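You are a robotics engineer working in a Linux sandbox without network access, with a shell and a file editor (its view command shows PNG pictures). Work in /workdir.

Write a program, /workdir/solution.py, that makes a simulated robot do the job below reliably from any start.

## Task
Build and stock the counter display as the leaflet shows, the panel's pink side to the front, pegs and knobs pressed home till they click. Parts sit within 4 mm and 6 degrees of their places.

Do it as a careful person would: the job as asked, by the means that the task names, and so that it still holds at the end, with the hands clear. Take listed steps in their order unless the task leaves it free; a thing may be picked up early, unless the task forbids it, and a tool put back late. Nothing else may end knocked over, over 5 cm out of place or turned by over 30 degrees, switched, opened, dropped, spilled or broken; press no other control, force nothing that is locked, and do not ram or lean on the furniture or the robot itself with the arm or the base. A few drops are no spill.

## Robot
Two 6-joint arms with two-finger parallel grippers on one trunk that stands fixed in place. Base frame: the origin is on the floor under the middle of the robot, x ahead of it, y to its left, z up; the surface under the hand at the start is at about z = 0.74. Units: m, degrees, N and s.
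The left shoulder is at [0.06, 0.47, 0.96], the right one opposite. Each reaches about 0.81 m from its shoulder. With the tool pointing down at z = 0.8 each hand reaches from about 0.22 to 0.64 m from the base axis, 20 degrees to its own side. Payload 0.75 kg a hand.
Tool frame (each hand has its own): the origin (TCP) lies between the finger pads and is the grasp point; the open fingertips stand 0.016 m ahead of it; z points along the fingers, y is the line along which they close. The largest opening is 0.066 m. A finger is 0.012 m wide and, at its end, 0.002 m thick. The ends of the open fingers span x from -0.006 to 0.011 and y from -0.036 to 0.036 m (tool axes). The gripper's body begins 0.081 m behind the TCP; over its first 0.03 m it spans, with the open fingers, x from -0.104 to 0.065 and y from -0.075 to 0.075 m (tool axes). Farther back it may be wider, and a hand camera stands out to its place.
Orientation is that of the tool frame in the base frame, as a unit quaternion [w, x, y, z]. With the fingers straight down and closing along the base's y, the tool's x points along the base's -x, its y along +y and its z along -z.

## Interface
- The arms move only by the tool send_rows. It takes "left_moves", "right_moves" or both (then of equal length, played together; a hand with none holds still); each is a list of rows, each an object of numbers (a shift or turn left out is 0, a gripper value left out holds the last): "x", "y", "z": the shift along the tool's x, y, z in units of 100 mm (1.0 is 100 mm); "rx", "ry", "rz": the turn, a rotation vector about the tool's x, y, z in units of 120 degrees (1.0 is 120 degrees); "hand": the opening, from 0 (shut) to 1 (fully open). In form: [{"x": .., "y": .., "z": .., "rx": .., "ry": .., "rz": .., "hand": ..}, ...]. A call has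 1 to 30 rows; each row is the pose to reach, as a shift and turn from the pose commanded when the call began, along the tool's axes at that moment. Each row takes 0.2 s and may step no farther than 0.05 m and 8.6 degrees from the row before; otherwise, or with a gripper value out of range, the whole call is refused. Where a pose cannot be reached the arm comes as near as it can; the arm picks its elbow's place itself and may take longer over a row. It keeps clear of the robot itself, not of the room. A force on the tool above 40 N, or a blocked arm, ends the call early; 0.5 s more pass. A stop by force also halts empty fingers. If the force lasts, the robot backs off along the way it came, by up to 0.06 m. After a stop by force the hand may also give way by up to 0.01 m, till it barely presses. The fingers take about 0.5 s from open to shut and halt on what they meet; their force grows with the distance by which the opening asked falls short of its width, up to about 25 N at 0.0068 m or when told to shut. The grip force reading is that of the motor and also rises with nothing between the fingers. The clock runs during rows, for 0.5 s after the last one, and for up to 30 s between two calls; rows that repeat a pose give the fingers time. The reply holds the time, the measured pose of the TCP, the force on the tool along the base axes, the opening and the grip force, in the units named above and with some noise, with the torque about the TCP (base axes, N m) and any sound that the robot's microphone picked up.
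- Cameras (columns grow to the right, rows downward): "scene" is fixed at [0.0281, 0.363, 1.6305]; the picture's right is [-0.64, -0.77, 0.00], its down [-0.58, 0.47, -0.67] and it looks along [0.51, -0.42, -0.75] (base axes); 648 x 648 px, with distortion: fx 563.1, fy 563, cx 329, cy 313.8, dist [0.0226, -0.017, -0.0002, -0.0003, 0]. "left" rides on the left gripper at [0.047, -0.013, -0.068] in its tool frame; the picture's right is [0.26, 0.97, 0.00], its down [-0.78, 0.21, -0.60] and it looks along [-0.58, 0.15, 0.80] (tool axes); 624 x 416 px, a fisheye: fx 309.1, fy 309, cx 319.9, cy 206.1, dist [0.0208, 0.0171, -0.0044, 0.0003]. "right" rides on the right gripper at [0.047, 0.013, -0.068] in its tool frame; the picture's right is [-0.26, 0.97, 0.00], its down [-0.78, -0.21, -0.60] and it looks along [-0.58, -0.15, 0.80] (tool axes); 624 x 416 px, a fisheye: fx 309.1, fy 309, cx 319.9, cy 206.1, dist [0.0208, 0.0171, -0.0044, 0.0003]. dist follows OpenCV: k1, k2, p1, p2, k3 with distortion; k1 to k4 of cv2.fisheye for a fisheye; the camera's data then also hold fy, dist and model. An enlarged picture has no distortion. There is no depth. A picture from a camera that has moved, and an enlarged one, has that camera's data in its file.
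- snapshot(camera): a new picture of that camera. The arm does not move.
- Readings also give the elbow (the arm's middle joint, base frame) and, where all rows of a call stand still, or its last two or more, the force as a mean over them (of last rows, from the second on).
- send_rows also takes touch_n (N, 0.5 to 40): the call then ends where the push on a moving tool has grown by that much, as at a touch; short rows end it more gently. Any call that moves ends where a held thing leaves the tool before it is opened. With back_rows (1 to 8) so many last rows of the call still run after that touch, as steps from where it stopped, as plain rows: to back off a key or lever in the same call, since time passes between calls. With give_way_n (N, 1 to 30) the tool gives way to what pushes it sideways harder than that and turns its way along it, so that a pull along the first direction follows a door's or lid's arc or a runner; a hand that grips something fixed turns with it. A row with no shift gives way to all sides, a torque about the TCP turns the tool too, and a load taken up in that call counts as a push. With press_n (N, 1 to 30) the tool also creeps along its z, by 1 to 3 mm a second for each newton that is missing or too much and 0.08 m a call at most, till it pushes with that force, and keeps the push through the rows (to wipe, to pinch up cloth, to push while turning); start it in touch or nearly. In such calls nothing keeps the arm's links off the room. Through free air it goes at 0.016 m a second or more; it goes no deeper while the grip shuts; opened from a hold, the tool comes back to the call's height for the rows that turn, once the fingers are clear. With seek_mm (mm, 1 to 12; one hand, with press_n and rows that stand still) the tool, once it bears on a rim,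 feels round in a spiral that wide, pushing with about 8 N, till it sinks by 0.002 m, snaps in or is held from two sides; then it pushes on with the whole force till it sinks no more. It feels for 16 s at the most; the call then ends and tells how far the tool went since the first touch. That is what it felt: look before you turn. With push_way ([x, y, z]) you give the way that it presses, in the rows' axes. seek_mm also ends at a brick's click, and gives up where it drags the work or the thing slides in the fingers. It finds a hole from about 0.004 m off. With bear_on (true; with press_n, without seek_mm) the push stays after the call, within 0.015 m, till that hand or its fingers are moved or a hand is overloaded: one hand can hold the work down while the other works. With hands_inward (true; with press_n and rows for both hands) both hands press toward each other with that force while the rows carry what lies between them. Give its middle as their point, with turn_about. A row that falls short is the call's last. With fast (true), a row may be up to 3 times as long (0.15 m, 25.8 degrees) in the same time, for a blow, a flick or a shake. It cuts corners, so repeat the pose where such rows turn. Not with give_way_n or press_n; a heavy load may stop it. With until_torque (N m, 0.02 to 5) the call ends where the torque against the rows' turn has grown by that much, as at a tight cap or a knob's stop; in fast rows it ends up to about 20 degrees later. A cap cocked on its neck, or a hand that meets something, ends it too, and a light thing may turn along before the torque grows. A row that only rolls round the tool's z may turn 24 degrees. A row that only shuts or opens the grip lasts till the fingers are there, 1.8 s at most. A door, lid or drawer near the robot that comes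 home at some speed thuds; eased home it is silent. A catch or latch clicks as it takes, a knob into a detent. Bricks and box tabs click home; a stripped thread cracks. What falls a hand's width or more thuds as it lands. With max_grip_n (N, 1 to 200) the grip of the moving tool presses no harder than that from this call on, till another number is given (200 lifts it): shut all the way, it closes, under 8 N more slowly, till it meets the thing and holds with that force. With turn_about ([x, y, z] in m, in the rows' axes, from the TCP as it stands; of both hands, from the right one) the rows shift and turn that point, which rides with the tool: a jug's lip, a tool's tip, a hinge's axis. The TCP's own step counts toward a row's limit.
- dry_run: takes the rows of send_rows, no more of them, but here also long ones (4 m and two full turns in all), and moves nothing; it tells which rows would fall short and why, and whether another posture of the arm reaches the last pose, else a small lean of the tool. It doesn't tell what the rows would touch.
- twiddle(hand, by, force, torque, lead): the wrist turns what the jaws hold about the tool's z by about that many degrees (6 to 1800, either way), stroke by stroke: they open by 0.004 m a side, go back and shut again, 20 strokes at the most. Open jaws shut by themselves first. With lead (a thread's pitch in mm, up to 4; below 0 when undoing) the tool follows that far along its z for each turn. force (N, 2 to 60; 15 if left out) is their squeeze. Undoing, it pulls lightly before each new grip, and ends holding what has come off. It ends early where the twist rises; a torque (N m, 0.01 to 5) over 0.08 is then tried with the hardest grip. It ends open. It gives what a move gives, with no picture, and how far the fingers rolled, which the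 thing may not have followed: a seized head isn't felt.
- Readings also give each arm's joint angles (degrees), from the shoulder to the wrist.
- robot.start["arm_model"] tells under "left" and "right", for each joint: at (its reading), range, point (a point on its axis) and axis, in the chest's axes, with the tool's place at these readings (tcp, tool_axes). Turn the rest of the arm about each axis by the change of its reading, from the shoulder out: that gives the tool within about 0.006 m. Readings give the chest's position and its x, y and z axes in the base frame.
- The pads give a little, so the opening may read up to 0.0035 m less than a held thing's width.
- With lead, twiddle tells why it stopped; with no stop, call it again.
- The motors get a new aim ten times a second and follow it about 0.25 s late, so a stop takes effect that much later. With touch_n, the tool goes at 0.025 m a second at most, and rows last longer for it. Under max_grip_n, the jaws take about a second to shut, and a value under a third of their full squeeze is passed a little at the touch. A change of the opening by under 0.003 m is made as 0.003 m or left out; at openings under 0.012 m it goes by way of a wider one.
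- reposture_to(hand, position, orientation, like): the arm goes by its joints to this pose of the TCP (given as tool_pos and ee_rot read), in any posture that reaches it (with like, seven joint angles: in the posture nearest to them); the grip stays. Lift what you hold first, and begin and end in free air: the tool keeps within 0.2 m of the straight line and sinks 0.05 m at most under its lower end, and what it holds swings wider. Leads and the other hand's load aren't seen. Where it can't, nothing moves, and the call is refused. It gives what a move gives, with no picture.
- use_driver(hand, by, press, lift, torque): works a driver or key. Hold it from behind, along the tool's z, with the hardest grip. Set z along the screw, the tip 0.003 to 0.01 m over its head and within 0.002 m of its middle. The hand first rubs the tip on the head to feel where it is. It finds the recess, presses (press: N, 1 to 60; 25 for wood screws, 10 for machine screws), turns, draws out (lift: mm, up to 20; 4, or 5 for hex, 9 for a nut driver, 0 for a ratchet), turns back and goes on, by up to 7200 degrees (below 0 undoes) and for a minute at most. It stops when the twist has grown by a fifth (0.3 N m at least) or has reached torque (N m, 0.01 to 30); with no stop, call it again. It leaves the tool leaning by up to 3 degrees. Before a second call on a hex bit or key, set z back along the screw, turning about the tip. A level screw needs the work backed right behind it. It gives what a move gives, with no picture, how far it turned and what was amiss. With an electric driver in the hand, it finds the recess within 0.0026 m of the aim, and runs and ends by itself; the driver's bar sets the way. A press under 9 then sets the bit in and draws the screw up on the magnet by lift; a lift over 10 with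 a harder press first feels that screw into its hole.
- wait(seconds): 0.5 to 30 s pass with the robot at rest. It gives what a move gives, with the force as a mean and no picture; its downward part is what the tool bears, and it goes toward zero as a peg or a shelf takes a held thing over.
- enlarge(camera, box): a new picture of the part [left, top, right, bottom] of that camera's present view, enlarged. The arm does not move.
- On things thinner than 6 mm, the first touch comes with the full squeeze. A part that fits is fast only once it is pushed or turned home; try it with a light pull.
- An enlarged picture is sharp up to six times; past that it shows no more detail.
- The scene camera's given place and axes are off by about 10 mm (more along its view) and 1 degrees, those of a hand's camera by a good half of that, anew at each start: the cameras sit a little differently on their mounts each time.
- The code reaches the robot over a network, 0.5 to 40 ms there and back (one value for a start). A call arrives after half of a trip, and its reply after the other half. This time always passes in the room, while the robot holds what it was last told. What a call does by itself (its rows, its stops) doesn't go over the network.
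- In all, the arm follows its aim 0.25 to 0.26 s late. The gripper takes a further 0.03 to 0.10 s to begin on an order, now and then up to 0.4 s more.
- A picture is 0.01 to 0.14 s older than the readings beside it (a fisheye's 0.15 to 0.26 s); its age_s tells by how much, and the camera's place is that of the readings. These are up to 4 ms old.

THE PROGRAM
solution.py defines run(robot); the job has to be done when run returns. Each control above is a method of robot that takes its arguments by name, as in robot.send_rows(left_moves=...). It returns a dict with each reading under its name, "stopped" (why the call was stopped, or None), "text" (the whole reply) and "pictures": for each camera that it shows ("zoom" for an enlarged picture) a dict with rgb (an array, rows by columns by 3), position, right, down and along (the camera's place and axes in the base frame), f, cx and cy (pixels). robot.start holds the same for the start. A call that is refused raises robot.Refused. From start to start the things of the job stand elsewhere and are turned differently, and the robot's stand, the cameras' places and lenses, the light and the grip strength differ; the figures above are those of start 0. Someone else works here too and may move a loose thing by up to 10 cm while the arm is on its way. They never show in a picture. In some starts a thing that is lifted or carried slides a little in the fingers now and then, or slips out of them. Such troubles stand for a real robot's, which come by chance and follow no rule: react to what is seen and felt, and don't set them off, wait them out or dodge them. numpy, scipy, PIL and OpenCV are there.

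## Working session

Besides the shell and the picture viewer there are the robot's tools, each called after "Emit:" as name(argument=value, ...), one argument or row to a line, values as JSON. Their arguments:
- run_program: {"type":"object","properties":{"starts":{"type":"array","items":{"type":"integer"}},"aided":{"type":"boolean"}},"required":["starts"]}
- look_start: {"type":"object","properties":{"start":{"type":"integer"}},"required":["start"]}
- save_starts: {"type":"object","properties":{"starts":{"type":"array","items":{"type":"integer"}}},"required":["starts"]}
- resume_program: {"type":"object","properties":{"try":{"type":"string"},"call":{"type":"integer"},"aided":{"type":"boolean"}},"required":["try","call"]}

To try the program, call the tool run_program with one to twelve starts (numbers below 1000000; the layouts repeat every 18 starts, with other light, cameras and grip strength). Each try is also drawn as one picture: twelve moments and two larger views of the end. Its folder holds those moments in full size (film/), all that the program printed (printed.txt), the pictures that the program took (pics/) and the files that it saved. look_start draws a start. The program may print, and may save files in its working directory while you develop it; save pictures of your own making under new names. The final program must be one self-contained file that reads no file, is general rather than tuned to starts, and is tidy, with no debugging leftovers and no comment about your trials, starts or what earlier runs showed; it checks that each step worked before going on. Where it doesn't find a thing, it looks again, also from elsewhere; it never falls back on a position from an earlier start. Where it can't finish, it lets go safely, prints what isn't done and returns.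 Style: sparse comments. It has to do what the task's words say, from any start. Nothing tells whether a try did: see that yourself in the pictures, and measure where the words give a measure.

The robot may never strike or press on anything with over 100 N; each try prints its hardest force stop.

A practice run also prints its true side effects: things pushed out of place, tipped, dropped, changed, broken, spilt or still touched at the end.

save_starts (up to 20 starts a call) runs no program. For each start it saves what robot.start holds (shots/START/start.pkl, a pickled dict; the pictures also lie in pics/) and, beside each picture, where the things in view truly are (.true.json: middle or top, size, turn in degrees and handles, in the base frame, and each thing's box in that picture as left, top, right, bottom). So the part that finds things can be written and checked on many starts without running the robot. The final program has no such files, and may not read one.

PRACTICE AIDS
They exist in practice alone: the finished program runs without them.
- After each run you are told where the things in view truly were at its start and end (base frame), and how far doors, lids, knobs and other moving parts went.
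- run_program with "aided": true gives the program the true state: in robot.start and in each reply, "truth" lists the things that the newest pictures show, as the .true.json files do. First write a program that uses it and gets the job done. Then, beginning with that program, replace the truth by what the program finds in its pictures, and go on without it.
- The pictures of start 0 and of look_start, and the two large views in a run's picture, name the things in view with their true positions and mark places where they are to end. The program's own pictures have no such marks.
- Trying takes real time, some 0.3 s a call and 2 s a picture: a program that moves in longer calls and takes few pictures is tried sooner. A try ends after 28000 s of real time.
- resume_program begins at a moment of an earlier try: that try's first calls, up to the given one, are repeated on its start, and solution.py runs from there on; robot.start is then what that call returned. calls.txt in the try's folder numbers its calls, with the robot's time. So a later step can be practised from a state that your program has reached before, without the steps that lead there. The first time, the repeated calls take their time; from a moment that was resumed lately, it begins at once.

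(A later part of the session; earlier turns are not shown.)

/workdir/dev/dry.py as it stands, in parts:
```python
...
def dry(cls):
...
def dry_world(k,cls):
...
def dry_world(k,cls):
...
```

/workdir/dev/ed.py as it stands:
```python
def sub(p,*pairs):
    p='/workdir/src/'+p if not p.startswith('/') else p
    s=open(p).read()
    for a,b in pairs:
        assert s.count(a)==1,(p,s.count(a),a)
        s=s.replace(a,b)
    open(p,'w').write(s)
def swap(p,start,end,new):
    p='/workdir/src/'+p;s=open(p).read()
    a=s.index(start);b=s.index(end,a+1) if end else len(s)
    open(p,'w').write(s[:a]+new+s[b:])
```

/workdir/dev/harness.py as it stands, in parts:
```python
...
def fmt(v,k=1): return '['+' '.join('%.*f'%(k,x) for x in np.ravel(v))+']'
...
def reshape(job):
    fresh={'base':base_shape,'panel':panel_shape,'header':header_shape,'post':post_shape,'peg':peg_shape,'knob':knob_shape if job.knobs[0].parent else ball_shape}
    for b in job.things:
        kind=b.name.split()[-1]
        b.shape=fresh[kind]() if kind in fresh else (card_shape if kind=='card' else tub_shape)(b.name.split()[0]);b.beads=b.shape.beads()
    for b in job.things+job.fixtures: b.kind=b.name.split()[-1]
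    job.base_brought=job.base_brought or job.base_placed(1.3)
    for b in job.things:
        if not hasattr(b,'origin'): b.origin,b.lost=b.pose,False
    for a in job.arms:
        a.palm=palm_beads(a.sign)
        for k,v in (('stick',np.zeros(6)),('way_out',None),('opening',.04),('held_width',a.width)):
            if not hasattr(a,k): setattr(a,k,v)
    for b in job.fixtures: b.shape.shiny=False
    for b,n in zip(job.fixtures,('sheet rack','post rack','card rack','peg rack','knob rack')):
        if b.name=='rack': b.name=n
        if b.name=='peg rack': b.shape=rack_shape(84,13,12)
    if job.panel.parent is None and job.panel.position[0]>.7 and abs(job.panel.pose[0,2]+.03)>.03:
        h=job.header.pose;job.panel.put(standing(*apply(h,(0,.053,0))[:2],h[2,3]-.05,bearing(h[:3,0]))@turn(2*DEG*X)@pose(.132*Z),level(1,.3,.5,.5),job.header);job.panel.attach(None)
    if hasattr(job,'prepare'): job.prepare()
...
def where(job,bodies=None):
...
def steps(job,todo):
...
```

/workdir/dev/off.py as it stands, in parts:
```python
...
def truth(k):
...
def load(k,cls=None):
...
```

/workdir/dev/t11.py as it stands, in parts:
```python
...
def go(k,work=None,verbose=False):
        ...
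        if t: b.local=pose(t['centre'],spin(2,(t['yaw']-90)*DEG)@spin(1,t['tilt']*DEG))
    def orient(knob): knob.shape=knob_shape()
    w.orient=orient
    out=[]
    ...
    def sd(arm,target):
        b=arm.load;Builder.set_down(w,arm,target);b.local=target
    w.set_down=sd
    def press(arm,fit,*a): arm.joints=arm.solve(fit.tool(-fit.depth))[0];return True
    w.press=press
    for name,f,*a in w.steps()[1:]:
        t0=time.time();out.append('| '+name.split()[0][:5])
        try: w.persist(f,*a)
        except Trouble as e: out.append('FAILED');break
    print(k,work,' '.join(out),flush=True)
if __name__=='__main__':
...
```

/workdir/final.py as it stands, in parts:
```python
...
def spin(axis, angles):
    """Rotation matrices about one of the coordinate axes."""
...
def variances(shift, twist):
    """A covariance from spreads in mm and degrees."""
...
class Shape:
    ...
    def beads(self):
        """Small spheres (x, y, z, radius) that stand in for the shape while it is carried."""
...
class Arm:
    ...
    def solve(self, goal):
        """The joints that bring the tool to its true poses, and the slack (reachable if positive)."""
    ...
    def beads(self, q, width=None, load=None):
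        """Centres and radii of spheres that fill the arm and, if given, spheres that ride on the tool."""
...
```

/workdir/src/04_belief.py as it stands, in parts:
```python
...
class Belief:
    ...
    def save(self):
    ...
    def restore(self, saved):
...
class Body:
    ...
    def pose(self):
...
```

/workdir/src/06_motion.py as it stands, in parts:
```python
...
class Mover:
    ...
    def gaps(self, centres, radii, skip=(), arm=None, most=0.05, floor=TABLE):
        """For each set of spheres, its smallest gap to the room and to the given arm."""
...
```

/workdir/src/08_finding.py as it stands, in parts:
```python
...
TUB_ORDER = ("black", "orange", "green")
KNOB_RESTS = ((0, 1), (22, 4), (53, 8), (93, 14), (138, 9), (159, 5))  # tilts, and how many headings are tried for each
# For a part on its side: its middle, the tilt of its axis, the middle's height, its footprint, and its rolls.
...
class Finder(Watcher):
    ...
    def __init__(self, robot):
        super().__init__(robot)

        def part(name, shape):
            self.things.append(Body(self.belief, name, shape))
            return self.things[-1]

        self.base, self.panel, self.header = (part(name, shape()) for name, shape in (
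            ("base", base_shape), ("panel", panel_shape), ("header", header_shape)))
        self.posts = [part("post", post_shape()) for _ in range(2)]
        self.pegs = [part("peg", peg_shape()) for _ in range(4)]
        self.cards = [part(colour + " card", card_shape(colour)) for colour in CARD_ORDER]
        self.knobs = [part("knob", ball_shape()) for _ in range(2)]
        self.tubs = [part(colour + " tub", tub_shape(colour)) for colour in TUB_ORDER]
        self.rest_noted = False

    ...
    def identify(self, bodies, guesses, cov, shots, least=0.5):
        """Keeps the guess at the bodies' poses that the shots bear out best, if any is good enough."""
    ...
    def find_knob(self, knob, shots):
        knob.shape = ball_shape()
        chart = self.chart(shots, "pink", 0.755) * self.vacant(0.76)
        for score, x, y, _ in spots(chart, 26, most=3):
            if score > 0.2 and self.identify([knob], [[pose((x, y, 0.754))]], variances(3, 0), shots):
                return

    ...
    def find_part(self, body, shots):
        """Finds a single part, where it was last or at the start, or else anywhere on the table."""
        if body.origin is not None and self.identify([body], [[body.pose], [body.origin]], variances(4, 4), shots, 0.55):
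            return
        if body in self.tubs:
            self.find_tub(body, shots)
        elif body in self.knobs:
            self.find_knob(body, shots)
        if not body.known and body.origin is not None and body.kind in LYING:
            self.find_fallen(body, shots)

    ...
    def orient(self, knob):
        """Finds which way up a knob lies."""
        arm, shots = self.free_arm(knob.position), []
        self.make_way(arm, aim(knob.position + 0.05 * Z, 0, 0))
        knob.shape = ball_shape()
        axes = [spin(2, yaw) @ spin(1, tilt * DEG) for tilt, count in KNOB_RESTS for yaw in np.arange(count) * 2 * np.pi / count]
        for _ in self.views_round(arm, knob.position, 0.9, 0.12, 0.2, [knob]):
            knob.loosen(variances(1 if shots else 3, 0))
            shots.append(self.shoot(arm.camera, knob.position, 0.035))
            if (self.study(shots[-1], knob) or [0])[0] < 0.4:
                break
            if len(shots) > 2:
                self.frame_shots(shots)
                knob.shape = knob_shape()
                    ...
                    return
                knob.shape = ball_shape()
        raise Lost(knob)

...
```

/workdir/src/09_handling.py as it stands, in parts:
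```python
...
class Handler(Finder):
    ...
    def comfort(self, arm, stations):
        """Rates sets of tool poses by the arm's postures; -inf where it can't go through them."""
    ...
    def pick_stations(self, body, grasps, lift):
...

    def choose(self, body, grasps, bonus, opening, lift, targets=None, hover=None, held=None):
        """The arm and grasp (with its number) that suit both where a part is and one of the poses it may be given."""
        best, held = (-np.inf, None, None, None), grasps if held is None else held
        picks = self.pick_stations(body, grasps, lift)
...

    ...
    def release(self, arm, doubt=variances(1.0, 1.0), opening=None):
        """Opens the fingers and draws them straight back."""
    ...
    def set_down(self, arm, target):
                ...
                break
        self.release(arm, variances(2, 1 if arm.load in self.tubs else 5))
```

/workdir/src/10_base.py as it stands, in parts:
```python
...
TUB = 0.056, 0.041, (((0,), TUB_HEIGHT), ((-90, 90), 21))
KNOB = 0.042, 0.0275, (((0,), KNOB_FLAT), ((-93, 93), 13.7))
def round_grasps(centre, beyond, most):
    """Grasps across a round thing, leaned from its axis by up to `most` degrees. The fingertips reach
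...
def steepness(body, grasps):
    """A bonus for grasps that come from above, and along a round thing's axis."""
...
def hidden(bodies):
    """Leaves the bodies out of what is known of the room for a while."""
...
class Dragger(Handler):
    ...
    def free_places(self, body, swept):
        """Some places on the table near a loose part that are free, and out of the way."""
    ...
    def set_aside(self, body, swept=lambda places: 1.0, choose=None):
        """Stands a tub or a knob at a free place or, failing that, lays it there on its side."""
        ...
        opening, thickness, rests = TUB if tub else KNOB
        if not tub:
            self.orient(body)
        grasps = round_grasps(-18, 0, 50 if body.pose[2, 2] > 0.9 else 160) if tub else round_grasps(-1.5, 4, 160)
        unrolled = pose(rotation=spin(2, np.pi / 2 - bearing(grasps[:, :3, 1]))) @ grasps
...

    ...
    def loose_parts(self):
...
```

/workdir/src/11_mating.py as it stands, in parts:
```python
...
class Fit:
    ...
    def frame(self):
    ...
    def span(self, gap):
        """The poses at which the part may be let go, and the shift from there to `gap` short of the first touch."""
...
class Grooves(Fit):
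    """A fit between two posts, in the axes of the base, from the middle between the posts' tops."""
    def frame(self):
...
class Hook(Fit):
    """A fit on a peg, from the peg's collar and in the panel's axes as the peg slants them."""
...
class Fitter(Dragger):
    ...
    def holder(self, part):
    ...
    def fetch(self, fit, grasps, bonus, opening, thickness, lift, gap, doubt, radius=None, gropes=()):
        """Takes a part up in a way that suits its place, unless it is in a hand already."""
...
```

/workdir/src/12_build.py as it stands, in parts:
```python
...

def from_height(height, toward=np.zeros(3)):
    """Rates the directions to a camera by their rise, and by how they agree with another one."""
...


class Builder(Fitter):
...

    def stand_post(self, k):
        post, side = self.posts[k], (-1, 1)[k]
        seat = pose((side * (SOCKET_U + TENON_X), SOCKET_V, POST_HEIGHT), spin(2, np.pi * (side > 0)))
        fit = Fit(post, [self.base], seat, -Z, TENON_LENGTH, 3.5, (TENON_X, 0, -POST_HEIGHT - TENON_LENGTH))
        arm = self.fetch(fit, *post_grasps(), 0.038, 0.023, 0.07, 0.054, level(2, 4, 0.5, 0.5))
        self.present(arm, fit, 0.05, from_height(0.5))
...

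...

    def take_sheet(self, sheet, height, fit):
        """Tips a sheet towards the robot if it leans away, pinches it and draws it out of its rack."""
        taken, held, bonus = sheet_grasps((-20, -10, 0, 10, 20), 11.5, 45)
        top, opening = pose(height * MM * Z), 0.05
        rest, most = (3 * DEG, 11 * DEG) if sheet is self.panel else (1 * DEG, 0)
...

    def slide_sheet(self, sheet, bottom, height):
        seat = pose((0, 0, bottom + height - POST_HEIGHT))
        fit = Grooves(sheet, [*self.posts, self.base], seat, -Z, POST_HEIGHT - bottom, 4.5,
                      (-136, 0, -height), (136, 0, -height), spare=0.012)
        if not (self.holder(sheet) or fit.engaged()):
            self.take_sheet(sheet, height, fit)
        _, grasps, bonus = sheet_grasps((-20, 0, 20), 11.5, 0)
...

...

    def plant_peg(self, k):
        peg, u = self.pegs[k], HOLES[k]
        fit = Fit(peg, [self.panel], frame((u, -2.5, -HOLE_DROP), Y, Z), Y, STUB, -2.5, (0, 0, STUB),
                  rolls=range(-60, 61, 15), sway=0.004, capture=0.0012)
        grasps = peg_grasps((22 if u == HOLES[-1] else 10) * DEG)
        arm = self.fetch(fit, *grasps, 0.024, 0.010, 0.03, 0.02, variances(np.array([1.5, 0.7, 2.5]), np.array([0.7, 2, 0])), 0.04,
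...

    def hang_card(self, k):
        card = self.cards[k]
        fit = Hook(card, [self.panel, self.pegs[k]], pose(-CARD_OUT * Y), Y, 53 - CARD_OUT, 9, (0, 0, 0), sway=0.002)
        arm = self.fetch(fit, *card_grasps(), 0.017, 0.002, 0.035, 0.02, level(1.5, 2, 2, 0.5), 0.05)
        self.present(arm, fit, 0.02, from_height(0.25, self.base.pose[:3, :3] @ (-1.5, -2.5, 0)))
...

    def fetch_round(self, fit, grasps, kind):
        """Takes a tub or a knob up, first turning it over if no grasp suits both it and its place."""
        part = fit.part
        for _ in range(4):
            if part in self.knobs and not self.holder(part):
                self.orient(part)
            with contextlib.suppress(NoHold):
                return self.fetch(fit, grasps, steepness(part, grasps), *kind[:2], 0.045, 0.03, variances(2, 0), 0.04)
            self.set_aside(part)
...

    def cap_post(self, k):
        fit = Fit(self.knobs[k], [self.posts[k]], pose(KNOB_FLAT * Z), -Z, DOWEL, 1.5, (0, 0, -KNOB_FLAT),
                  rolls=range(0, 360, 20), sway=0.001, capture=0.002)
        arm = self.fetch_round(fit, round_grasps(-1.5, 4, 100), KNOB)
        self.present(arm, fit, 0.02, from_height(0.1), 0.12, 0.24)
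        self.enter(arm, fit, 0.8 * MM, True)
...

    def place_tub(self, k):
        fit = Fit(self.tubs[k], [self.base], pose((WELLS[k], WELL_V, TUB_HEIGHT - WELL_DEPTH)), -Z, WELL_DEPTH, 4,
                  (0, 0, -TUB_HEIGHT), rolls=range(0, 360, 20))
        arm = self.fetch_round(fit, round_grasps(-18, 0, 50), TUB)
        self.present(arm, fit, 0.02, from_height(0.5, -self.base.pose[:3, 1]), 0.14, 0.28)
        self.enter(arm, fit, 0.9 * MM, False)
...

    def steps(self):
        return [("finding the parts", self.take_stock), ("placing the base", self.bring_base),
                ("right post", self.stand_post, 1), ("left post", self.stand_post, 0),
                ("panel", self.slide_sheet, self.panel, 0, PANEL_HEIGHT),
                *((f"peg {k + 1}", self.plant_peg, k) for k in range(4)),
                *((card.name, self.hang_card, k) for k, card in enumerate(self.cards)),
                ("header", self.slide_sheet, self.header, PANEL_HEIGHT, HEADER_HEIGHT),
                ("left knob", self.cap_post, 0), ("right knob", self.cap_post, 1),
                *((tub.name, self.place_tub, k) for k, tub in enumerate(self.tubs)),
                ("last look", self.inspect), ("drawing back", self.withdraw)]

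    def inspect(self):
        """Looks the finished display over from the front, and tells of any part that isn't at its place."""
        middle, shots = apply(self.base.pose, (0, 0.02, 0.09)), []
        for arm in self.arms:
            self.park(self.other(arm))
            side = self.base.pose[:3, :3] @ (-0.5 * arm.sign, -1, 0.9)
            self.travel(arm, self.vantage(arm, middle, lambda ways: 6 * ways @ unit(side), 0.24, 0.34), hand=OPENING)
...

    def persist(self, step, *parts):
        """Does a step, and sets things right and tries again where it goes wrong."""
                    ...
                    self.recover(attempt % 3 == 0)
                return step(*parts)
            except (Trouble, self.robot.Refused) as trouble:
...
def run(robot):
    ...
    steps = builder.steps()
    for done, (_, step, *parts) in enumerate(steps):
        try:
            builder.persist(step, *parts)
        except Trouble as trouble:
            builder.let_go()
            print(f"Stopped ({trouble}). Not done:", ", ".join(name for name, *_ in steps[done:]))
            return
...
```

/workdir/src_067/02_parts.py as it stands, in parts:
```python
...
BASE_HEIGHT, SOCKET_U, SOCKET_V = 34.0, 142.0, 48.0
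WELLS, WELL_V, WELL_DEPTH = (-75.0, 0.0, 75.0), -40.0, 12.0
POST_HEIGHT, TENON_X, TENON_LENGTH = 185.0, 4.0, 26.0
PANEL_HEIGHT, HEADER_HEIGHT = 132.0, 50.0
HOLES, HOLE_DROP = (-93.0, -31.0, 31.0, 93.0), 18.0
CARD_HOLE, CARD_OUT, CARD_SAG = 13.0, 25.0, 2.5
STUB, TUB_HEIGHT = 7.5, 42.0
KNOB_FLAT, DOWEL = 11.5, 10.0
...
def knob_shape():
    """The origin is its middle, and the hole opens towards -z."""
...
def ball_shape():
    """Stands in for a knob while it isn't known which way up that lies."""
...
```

```bash
cd /workdir; cat > dev/u2.py <<'E'
from dry import *
from off import truth
for k in range(18):
    T=truth(k)
    print(k,[(t['centre'],t.get('yaw'),t.get('tilt')) for t in T if 'knob' in t['name']])
w=dry_world(0,Builder);where(w,w.knobs+w.tubs);where(w,w.fixtures)
E
./py u2.py
```

```text
0 [([0.505, 0.294, 0.752], -87.0, 158), ([0.532, 0.142, 0.754], 82.0, 96)]
1 [([0.474, 0.348, 0.754], -40.0, 96), ([0.522, 0.101, 0.752], 23.0, 0)]
2 [([0.461, 0.35, 0.752], -140.0, 0), ([0.457, 0.2, 0.76], -107.0, 0)]
3 [([0.46, 0.248, 0.76], -90.0, 0), ([0.361, 0.002, 0.752], 44.0, 0)]
4 [([0.479, 0.28, 0.756], -3.0, 21), ([0.45, 0.068, 0.752], -13.0, 0)]
5 [([0.444, 0.238, 0.76], 45.0, 0), ([0.416, 0.014, 0.752], 173.0, 0)]
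6 [([0.46, 0.248, 0.76], -90.0, 0), ([0.427, 0.019, 0.752], 119.0, 0)]
7 [([0.457, 0.251, 0.76], -91.0, 0), ([0.457, 0.197, 0.76], -93.0, 0)]
8 [([0.45, 0.242, 0.76], -169.0, 0), ([0.455, 0.185, 0.76], -163.0, 0)]
9 [([0.402, 0.293, 0.752], 83.0, 0), ([0.458, 0.104, 0.752], -138.0, 158)]
10 [([0.46, 0.248, 0.76], -90.0, 0), ([0.327, 0.016, 0.752], -31.0, 0)]
11 [([0.504, 0.343, 0.754], 42.0, 96), ([0.464, 0.235, 0.76], 71.0, 0)]
12 [([0.348, 0.211, 0.752], 81.0, 0), ([0.459, 0.196, 0.76], -94.0, 0)]
13 [([0.378, 0.301, 0.752], -71.0, 0), ([0.443, 0.202, 0.76], 103.0, 0)]
14 [([0.466, 0.296, 0.755], -70.0, 18), ([0.589, 0.119, 0.752], 162.0, 0)]
15 [([0.45, 0.326, 0.752], 81.0, 0), ([0.443, 0.246, 0.76], -62.0, 0)]
16 [([0.446, 0.381, 0.752], -178.0, 0), ([0.456, 0.18, 0.752], -132.0, 0)]
17 [([0.46, 0.248, 0.76], -90.0, 0), ([0.444, 0.078, 0.752], 52.0, 0)]
knob[0.515,0.281,0.759] knob[0.541,0.127,0.757] black[0.471,0.039,0.782] orang[0.321,-0.314,0.782] green[0.431,-0.181,0.782]
sheet[0.73,0.182,0.739] post [0.565,0.23,0.74] card [0.591,-0.415,0.74] peg r[0.464,-0.416,0.74] leafl[0.722,-0.422,0.74] knob [0.468,0.204,0.74]
```

```bash
cd /workdir; cat > /tmp/e.py <<'E'
from ed import *
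sub('/workdir/dev/t11.py',("""        except Trouble as e: out.append('FAILED');break""","""        except Trouble as e:
            out.append('FAILED');import copy;c=copy.copy(w);c.__dict__={k:v for k,v in vars(w).items() if not callable(v)};c.__class__=Builder;c.robot=None;pickle.dump((c,0),open('/workdir/runs/dryfail%d.pkl'%k,'wb'));break"""))
E
./py /tmp/e.py; ./py t11.py 0 | tail -c 200; cat > dev/u4.py <<'E'
from dry import *
w,_=pickle.load(open('/workdir/runs/dryfail0.pkl','rb'));w.__class__=dry(Builder)
b=w.knobs[1];print(b.pose);where(w,w.knobs+w.tubs+[w.base])
grasps=round_grasps(-1.5,4,160)
picks=w.pick_stations(b,grasps,.045*Z)
for arm in w.arms:
    c=w.comfort(arm,picks);print(arm.side,np.isfinite(c).sum(),c.max())
    for k in np.argsort(-c)[:min(12,np.isfinite(c).sum())]:
        q=arm.solve(picks[k])[0];cen,rad=arm.beads(q,.042)
        g=w.gaps(cen[...,None,:],rad[:,None],[b])
        i=np.unravel_index(g.argmin(),g.shape)
        print(round(c[k],2),fmt(picks[k,2,:3,2],2),fmt(picks[k,2,:3,1],2),fmt(q[2]/DEG,0),'gap %.4f'%g.min(),i[0],i[1],fmt(cen[i],3))
print(w.free_places(b,lambda p:1.0))
E
./py u4.py
```

```text
-0.21 @r63 | blue blue c:-0.4 @r73 | purpl purple:0.03 @r75 | heade header:-6.85 @l88 | left knob:-2.06 black :0.79 knob:-2.06 @l122 | right !!no way to move the knob !!no way to move the knob FAILED
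[[-0.1035  0.1392  0.9848  0.532 ]
 [ 0.0145  0.9903 -0.1384  0.142 ]
 [-0.9945  0.     -0.1045  0.754 ]
 [ 0.      0.      0.      1.    ]]
knob[0.388,0.158,0.97] knob[0.532,0.142,0.754] black[0.28,0.26,0.782] orang[0.321,-0.314,0.782] green[0.26,-0.38,0.782] base[0.34,0.012,0.774]
left 79 0.6
0.6 [0.71 0.04 -0.71] [0.16 0.97 0.21] [46 47 90 -78 37 93] gap -0.0410 0 131 [0.387 0.134 0.903]
0.6 [0.82 -0.01 -0.58] [0.16 0.97 0.21] [48 48 96 -103 40 118] gap -0.0410 1 131 [0.382 0.143 0.864]
0.6 [0.58 0.08 -0.81] [0.16 0.97 0.21] [45 47 83 -53 41 68] gap -0.0399 2 11 [0.376 0.159 0.969]
0.6 [0.19 -0.41 -0.89] [0.09 0.91 -0.40] [29 46 83 25 36 4] gap -0.0022 2 37 [0.538 0.181 0.769]
0.6 [0.18 -0.58 -0.79] [0.05 0.81 -0.58] [25 46 87 52 36 -20] gap -0.0039 2 41 [0.539 0.191 0.768]
0.6 [0.17 -0.73 -0.66] [0.02 0.67 -0.74] [22 48 89 74 42 -39] gap -0.0083 2 49 [0.542 0.215 0.771]
0.6 [0.34 -0.70 -0.63] [0.02 0.67 -0.74] [24 46 98 97 33 -60] gap -0.0060 2 15 [0.528 0.154 0.735]
0.6 [0.50 -0.65 -0.58] [0.02 0.67 -0.74] [27 45 104 130 31 -89] gap -0.0063 2 15 [0.529 0.154 0.735]
0.6 [0.43 0.12 -0.89] [-0.16 -0.97 -0.21] [43 49 75 -36 49 -129] gap -0.0373 2 11 [0.398 0.153 0.978]
0.6 [0.73 0.16 -0.66] [-0.17 -0.90 -0.40] [49 50 86 -76 47 -96] gap -0.0394 0 131 [0.377 0.110 0.889]
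0.6 [0.69 -0.10 -0.72] [-0.14 -0.99 0.00] [44 44 96 -90 27 -68] gap -0.0434 0 131 [0.385 0.163 0.900]
0.6 [0.40 -0.06 -0.91] [-0.14 -0.99 0.00] [40 45 82 -27 37 -133] gap -0.0193 1 12 [0.414 0.172 0.985]
right 0 -inf
[[0.38 0.24 0.74]
 [0.38 0.3  0.74]
 [0.38 0.32 0.74]
 [0.38 0.34 0.74]
 [0.38 0.36 0.74]
 [0.34 0.36 0.74]
 [0.32 0.38 0.74]
 [0.26 0.38 0.74]]
```

```bash
cd /workdir; cat > /tmp/e.py <<'E'
from ed import *
sub('08_finding.py',('''KNOB_RESTS =''','''BALL = ball_shape()
KNOB_RESTS ='''),
('''part("knob", ball_shape())''','''part("knob", BALL)'''),
('''        knob.shape = ball_shape()
        chart =''','''        chart ='''),
('''        if body.origin is not None and self.identify([body], [[body.pose]''','''        body.shape = BALL if body in self.knobs else body.shape
        if body.origin is not None and self.identify([body], [[body.pose]'''),
('''        """Finds which way up a knob lies."""
''','''        """Finds which way up a knob lies, unless that is known."""
        if knob.shape is not BALL:
            return
'''),('''        knob.shape = ball_shape()
        axes =''','''        axes ='''),
('''                knob.shape = ball_shape()
''','''                knob.shape = BALL
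'''))
sub('09_handling.py',('''hover=None, held=None):
        """The arm and grasp (with its number) that suit both where a part is and one of the poses it may be given."""
        best, held = (-np.inf, None, None, None),''','''hover=None, held=None, least=-np.inf):
        """The arm and grasp (with its number) that suit both where a part is and one of the poses it may be given."""
        best, held = (least, None, None, None),'''),
('''        self.release(arm, variances(2, 1 if arm.load in self.tubs else 5))''','''        arm.load.shape = BALL if arm.load in self.knobs else arm.load.shape
        self.release(arm, variances(2, 1 if arm.load in self.tubs else 5))'''))
sub('10_base.py',('''        if not tub:
            self.orient(body)
''','''        self.orient(body)
'''))
sub('12_build.py',('''    def stand_post(self, k):
        post, side = self.posts[k], (-1, 1)[k]
        seat = pose((side * (SOCKET_U + TENON_X), SOCKET_V, POST_HEIGHT), spin(2, np.pi * (side > 0)))
        fit = Fit(post, [self.base], seat, -Z, TENON_LENGTH, 3.5, (TENON_X, 0, -POST_HEIGHT - TENON_LENGTH))
''','''    def fit_of(self, part):
        """Where and how a part goes into the display."""
        if part in self.posts:
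            side = (-1, 1)[self.posts.index(part)]
            seat = pose((side * (SOCKET_U + TENON_X), SOCKET_V, POST_HEIGHT), spin(2, np.pi * (side > 0)))
            return Fit(part, [self.base], seat, -Z, TENON_LENGTH, 3.5, (TENON_X, 0, -POST_HEIGHT - TENON_LENGTH))
        if part in self.pegs:
            seat = frame((HOLES[self.pegs.index(part)], -2.5, -HOLE_DROP), Y, Z)
            return Fit(part, [self.panel], seat, Y, STUB, -2.5, (0, 0, STUB),
                       rolls=range(-60, 61, 15), sway=0.004, capture=0.0012)
        if part in self.cards:
            hosts = [self.panel, self.pegs[self.cards.index(part)]]
            return Hook(part, hosts, pose(-CARD_OUT * Y), Y, PEG_LENGTH - CARD_OUT, 9, (0, 0, 0), sway=0.002)
        if part in self.knobs:
            return Fit(part, [self.posts[self.knobs.index(part)]], pose(KNOB_FLAT * Z), -Z, DOWEL, 1.5,
                       (0, 0, -KNOB_FLAT), rolls=range(0, 360, 20), sway=0.001, capture=0.002)
        if part in self.tubs:
            seat = pose((WELLS[self.tubs.index(part)], WELL_V, TUB_HEIGHT - WELL_DEPTH))
            return Fit(part, [self.base], seat, -Z, WELL_DEPTH, 4, (0, 0, -TUB_HEIGHT), rolls=range(0, 360, 20))
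        bottom, height = (0, PANEL_HEIGHT) if part is self.panel else (PANEL_HEIGHT, HEADER_HEIGHT)
        return Grooves(part, [*self.posts, self.base], pose((0, 0, bottom + height - POST_HEIGHT)), -Z,
                       POST_HEIGHT - bottom, 4.5, (-136, 0, -height), (136, 0, -height), spare=0.012)

    def handy(self, part):
        """Whether a tub or a knob will be easy to take to its place when the display stands."""
        before, (grasps, opening, _) = self.belief.save(), round_hold(part)
        try:
            for other in (*self.posts, self.panel, *self.pegs, *self.cards, self.header):
                other.put(self.fit_of(other).home, variances(0, 0), self.base)
            with hidden([body for body in self.loose_parts() if body is not part]):
                self.choose(part, grasps, steepness(part, grasps), opening, 0.045 * Z, *self.fit_of(part).span(0.03), least=-1.5)
            return True
        except NoHold:
            return False
        finally:
            self.belief.restore(before)

    def make_ready(self):
        """Moves the tubs and knobs that would be hard to get at later."""
        for part in self.loose_parts():
            for moves in range(3):
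                self.orient(part)
                if moves and part.pose[2, 2] > 0.9 or self.handy(part):
                    break
                with contextlib.suppress(NoHold):
                    self.set_aside(part)

    def stand_post(self, post):
        fit = self.fit_of(post)
'''),
('''    def take_sheet(self, sheet, height, fit):''','''    def take_sheet(self, sheet, fit):'''),
('''pose(height * MM * Z), 0.05''','''pose(-fit.points[0, 2] * Z), 0.05'''),
('''    def slide_sheet(self, sheet, bottom, height):
        seat = pose((0, 0, bottom + height - POST_HEIGHT))
        fit = Grooves(sheet, [*self.posts, self.base], seat, -Z, POST_HEIGHT - bottom, 4.5,
                      (-136, 0, -height), (136, 0, -height), spare=0.012)
''','''    def slide_sheet(self, sheet):
        fit = self.fit_of(sheet)
'''),('self.take_sheet(sheet, height, fit)','self.take_sheet(sheet, fit)'),
('''    def plant_peg(self, k):
        peg, u = self.pegs[k], HOLES[k]
        fit = Fit(peg, [self.panel], frame((u, -2.5, -HOLE_DROP), Y, Z), Y, STUB, -2.5, (0, 0, STUB),
                  rolls=range(-60, 61, 15), sway=0.004, capture=0.0012)
''','''    def plant_peg(self, peg):
        fit, u = self.fit_of(peg), HOLES[self.pegs.index(peg)]
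'''),
('''    def hang_card(self, k):
        card = self.cards[k]
        fit = Hook(card, [self.panel, self.pegs[k]], pose(-CARD_OUT * Y), Y, 53 - CARD_OUT, 9, (0, 0, 0), sway=0.002)
''','''    def hang_card(self, card):
        fit = self.fit_of(card)
'''),
('''    def fetch_round(self, fit, grasps, kind):''','''    def fetch_round(self, fit):'''),
('''        part = fit.part
        for _ in range(4):
            if part in self.knobs and not self.holder(part):
                self.orient(part)
            with contextlib.suppress(NoHold):
                return self.fetch(fit, grasps, steepness(part, grasps), *kind[:2], 0.045,''','''        part, (grasps, opening, thickness) = fit.part, round_hold(fit.part)
        for _ in range(4):
            self.orient(part)
            with contextlib.suppress(NoHold):
                return self.fetch(fit, grasps, steepness(part, grasps), opening, thickness, 0.045,'''),
('''    def cap_post(self, k):
        fit = Fit(self.knobs[k], [self.posts[k]], pose(KNOB_FLAT * Z), -Z, DOWEL, 1.5, (0, 0, -KNOB_FLAT),
                  rolls=range(0, 360, 20), sway=0.001, capture=0.002)
        arm = self.fetch_round(fit, round_grasps(-1.5, 4, 100), KNOB)
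''','''    def cap_post(self, knob):
        fit = self.fit_of(knob)
        arm = self.fetch_round(fit)
'''),
('''    def place_tub(self, k):
        fit = Fit(self.tubs[k], [self.base], pose((WELLS[k], WELL_V, TUB_HEIGHT - WELL_DEPTH)), -Z, WELL_DEPTH, 4,
                  (0, 0, -TUB_HEIGHT), rolls=range(0, 360, 20))
        arm = self.fetch_round(fit, round_grasps(-18, 0, 50), TUB)
''','''    def place_tub(self, tub):
        fit = self.fit_of(tub)
        arm = self.fetch_round(fit)
'''),
('''def from_height(''','''def round_hold(part):
    """The grasps by which a tub or a knob can be put in its place, the opening for them, and its thickness."""
    return (round_grasps(-18, 0, 50), *TUB[:2]) if part.kind == "tub" else (round_grasps(-1.5, 4, 100), *KNOB[:2])


def from_height('''))
swap('12_build.py','    def steps(self):','    def inspect(','''    def steps(self):
        """Each step's name and method. A part is named by its list and number, since the first step sorts them."""
        def on(method, parts, k=0):
            return lambda: method(parts[k])

        return [("finding the parts", self.take_stock), ("placing the base", self.bring_base),
                ("making ready", self.make_ready),
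                ("right post", on(self.stand_post, self.posts, 1)), ("left post", on(self.stand_post, self.posts)),
                ("panel", on(self.slide_sheet, [self.panel])),
                *((f"peg {k + 1}", on(self.plant_peg, self.pegs, k)) for k in range(4)),
                *((card.name, on(self.hang_card, [card])) for card in self.cards),
                ("header", on(self.slide_sheet, [self.header])),
                ("left knob", on(self.cap_post, self.knobs)), ("right knob", on(self.cap_post, self.knobs, 1)),
                *((tub.name, on(self.place_tub, [tub])) for tub in self.tubs),
                ("last look", self.inspect), ("drawing back", self.withdraw)]

''')
sub('12_build.py',('def persist(self, step, *parts):','def persist(self, step):'),('return step(*parts)','return step()'),
('for done, (_, step, *parts) in','for done, (_, step) in'),('builder.persist(step, *parts)','builder.persist(step)'),('for name, *_ in steps','for name, _ in steps'))
sub('02_parts.py',('STUB, TUB_HEIGHT = 7.5, 42.0','STUB, PEG_LENGTH, TUB_HEIGHT = 7.5, 53.0, 42.0'))
sub('/workdir/dev/harness.py',("""        b.shape=fresh[kind]() if kind in fresh else""","""        ball=b.shape.roughness>.0007
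        b.shape=(BALL if ball else knob_shape()) if kind=='knob' else fresh[kind]() if kind in fresh else"""))
sub('/workdir/dev/t11.py',("    def orient(knob): knob.shape=knob_shape()","    def orient(knob):\n        if knob in w.knobs: knob.shape=knob_shape()"))
E
./py /tmp/e.py; export OMP_NUM_THREADS=1 OPENBLAS_NUM_THREADS=1; (./py t11.py 0 1 11 & ./py t11.py 9 14 4; wait) 2>&1 | tail -20 | sed 's/| right post.*| heade/.../' | cut -c1-700
```

```text
0 None | placi green :0.76 black :0.39 stroke | makin black :0.35 orange:0.47 green :0.45 knob:-0.84 knob:-0.26 knob:-1.6 knob:-1.43 ... header:-6.85 @l88 | left knob:-0.26 @l119 | right knob:-1.43 @l58 | black black :0.35 @l102 | orang orange:0.47 @r75 | green green :0.31 @r91 | last | drawi
9 None | placi knob:-0.84 black :0.43 orange:0.78 stroke stroke stroke stroke | makin black :0.52 orange:0.46 green :0.5 knob:0.12 knob:-0.72 ... header:-5.65 @l86 | left knob:0.12 @l77 | right knob:-0.72 @l58 | black black :0.52 @l107 | orang orange:0.46 @r76 | green green :0.5 @r101 | last | drawi
1 None | placi orange:0.79 green :0.57 knob:-0.72 stroke | makin black :0.09 orange:0.45 green :0.22 knob:-0.27 knob:-1.41 ... header:-5.35 @l87 | left knob:-0.27 @l121 | right knob:-1.41 @l58 | black black :0.09 @r61 | orang orange:0.45 @r83 | green green :0.17 @l63 | last | drawi
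14 None | placi knob:-3.16 green :0.78 stroke | makin black :0.25 orange:-0.28 green :0.33 knob:-0.01 knob:-1.37 ... header:-6.32 @l81 | left knob:-0.01 @l94 | right knob:-1.37 @l58 | black black :0.25 @r72 | orang orange:-0.29 @r84 | green green :0.25 @l63 | last | drawi
11 None | placi orange:0.78 black :0.79 stroke stroke stroke | makin black :0.36 orange:0.37 green :0.26 knob:-0.32 knob:-1.14 ... header:-5.54 @l82 | left knob:-0.32 @l121 | right knob:-1.14 @l66 | black black :0.36 @l95 | orang orange:0.34 @r84 | green green :0.1 @l73 | last | drawi
4 None | placi knob:-0.4 black :-0.24 orange:0.78 green :0.32 stroke | makin black :0.16 orange:0.48 green :0.36 knob:0.16 knob:-1.36 ... header:-5.37 @l87 | left knob:0.16 @l93 | right knob:-1.36 @l58 | black black :0.16 @r62 | orang orange:0.48 @l84 | green green :0.31 @l63 | last | drawi
```

```bash
cd /workdir; cat > /tmp/e.py <<'E'
from ed import *
sub('12_build.py',('''0.045 * Z, *self.fit_of(part).span(0.03), least=-1.5)''','''0.045 * Z, *self.fit_of(part).span(0.03),
                            least=-1.5 - part.pose[2, 2])'''))
E
./py /tmp/e.py; ./py mk.py /workdir/final.py
```

```text
2744 lines 139997 chars; longest 136
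```

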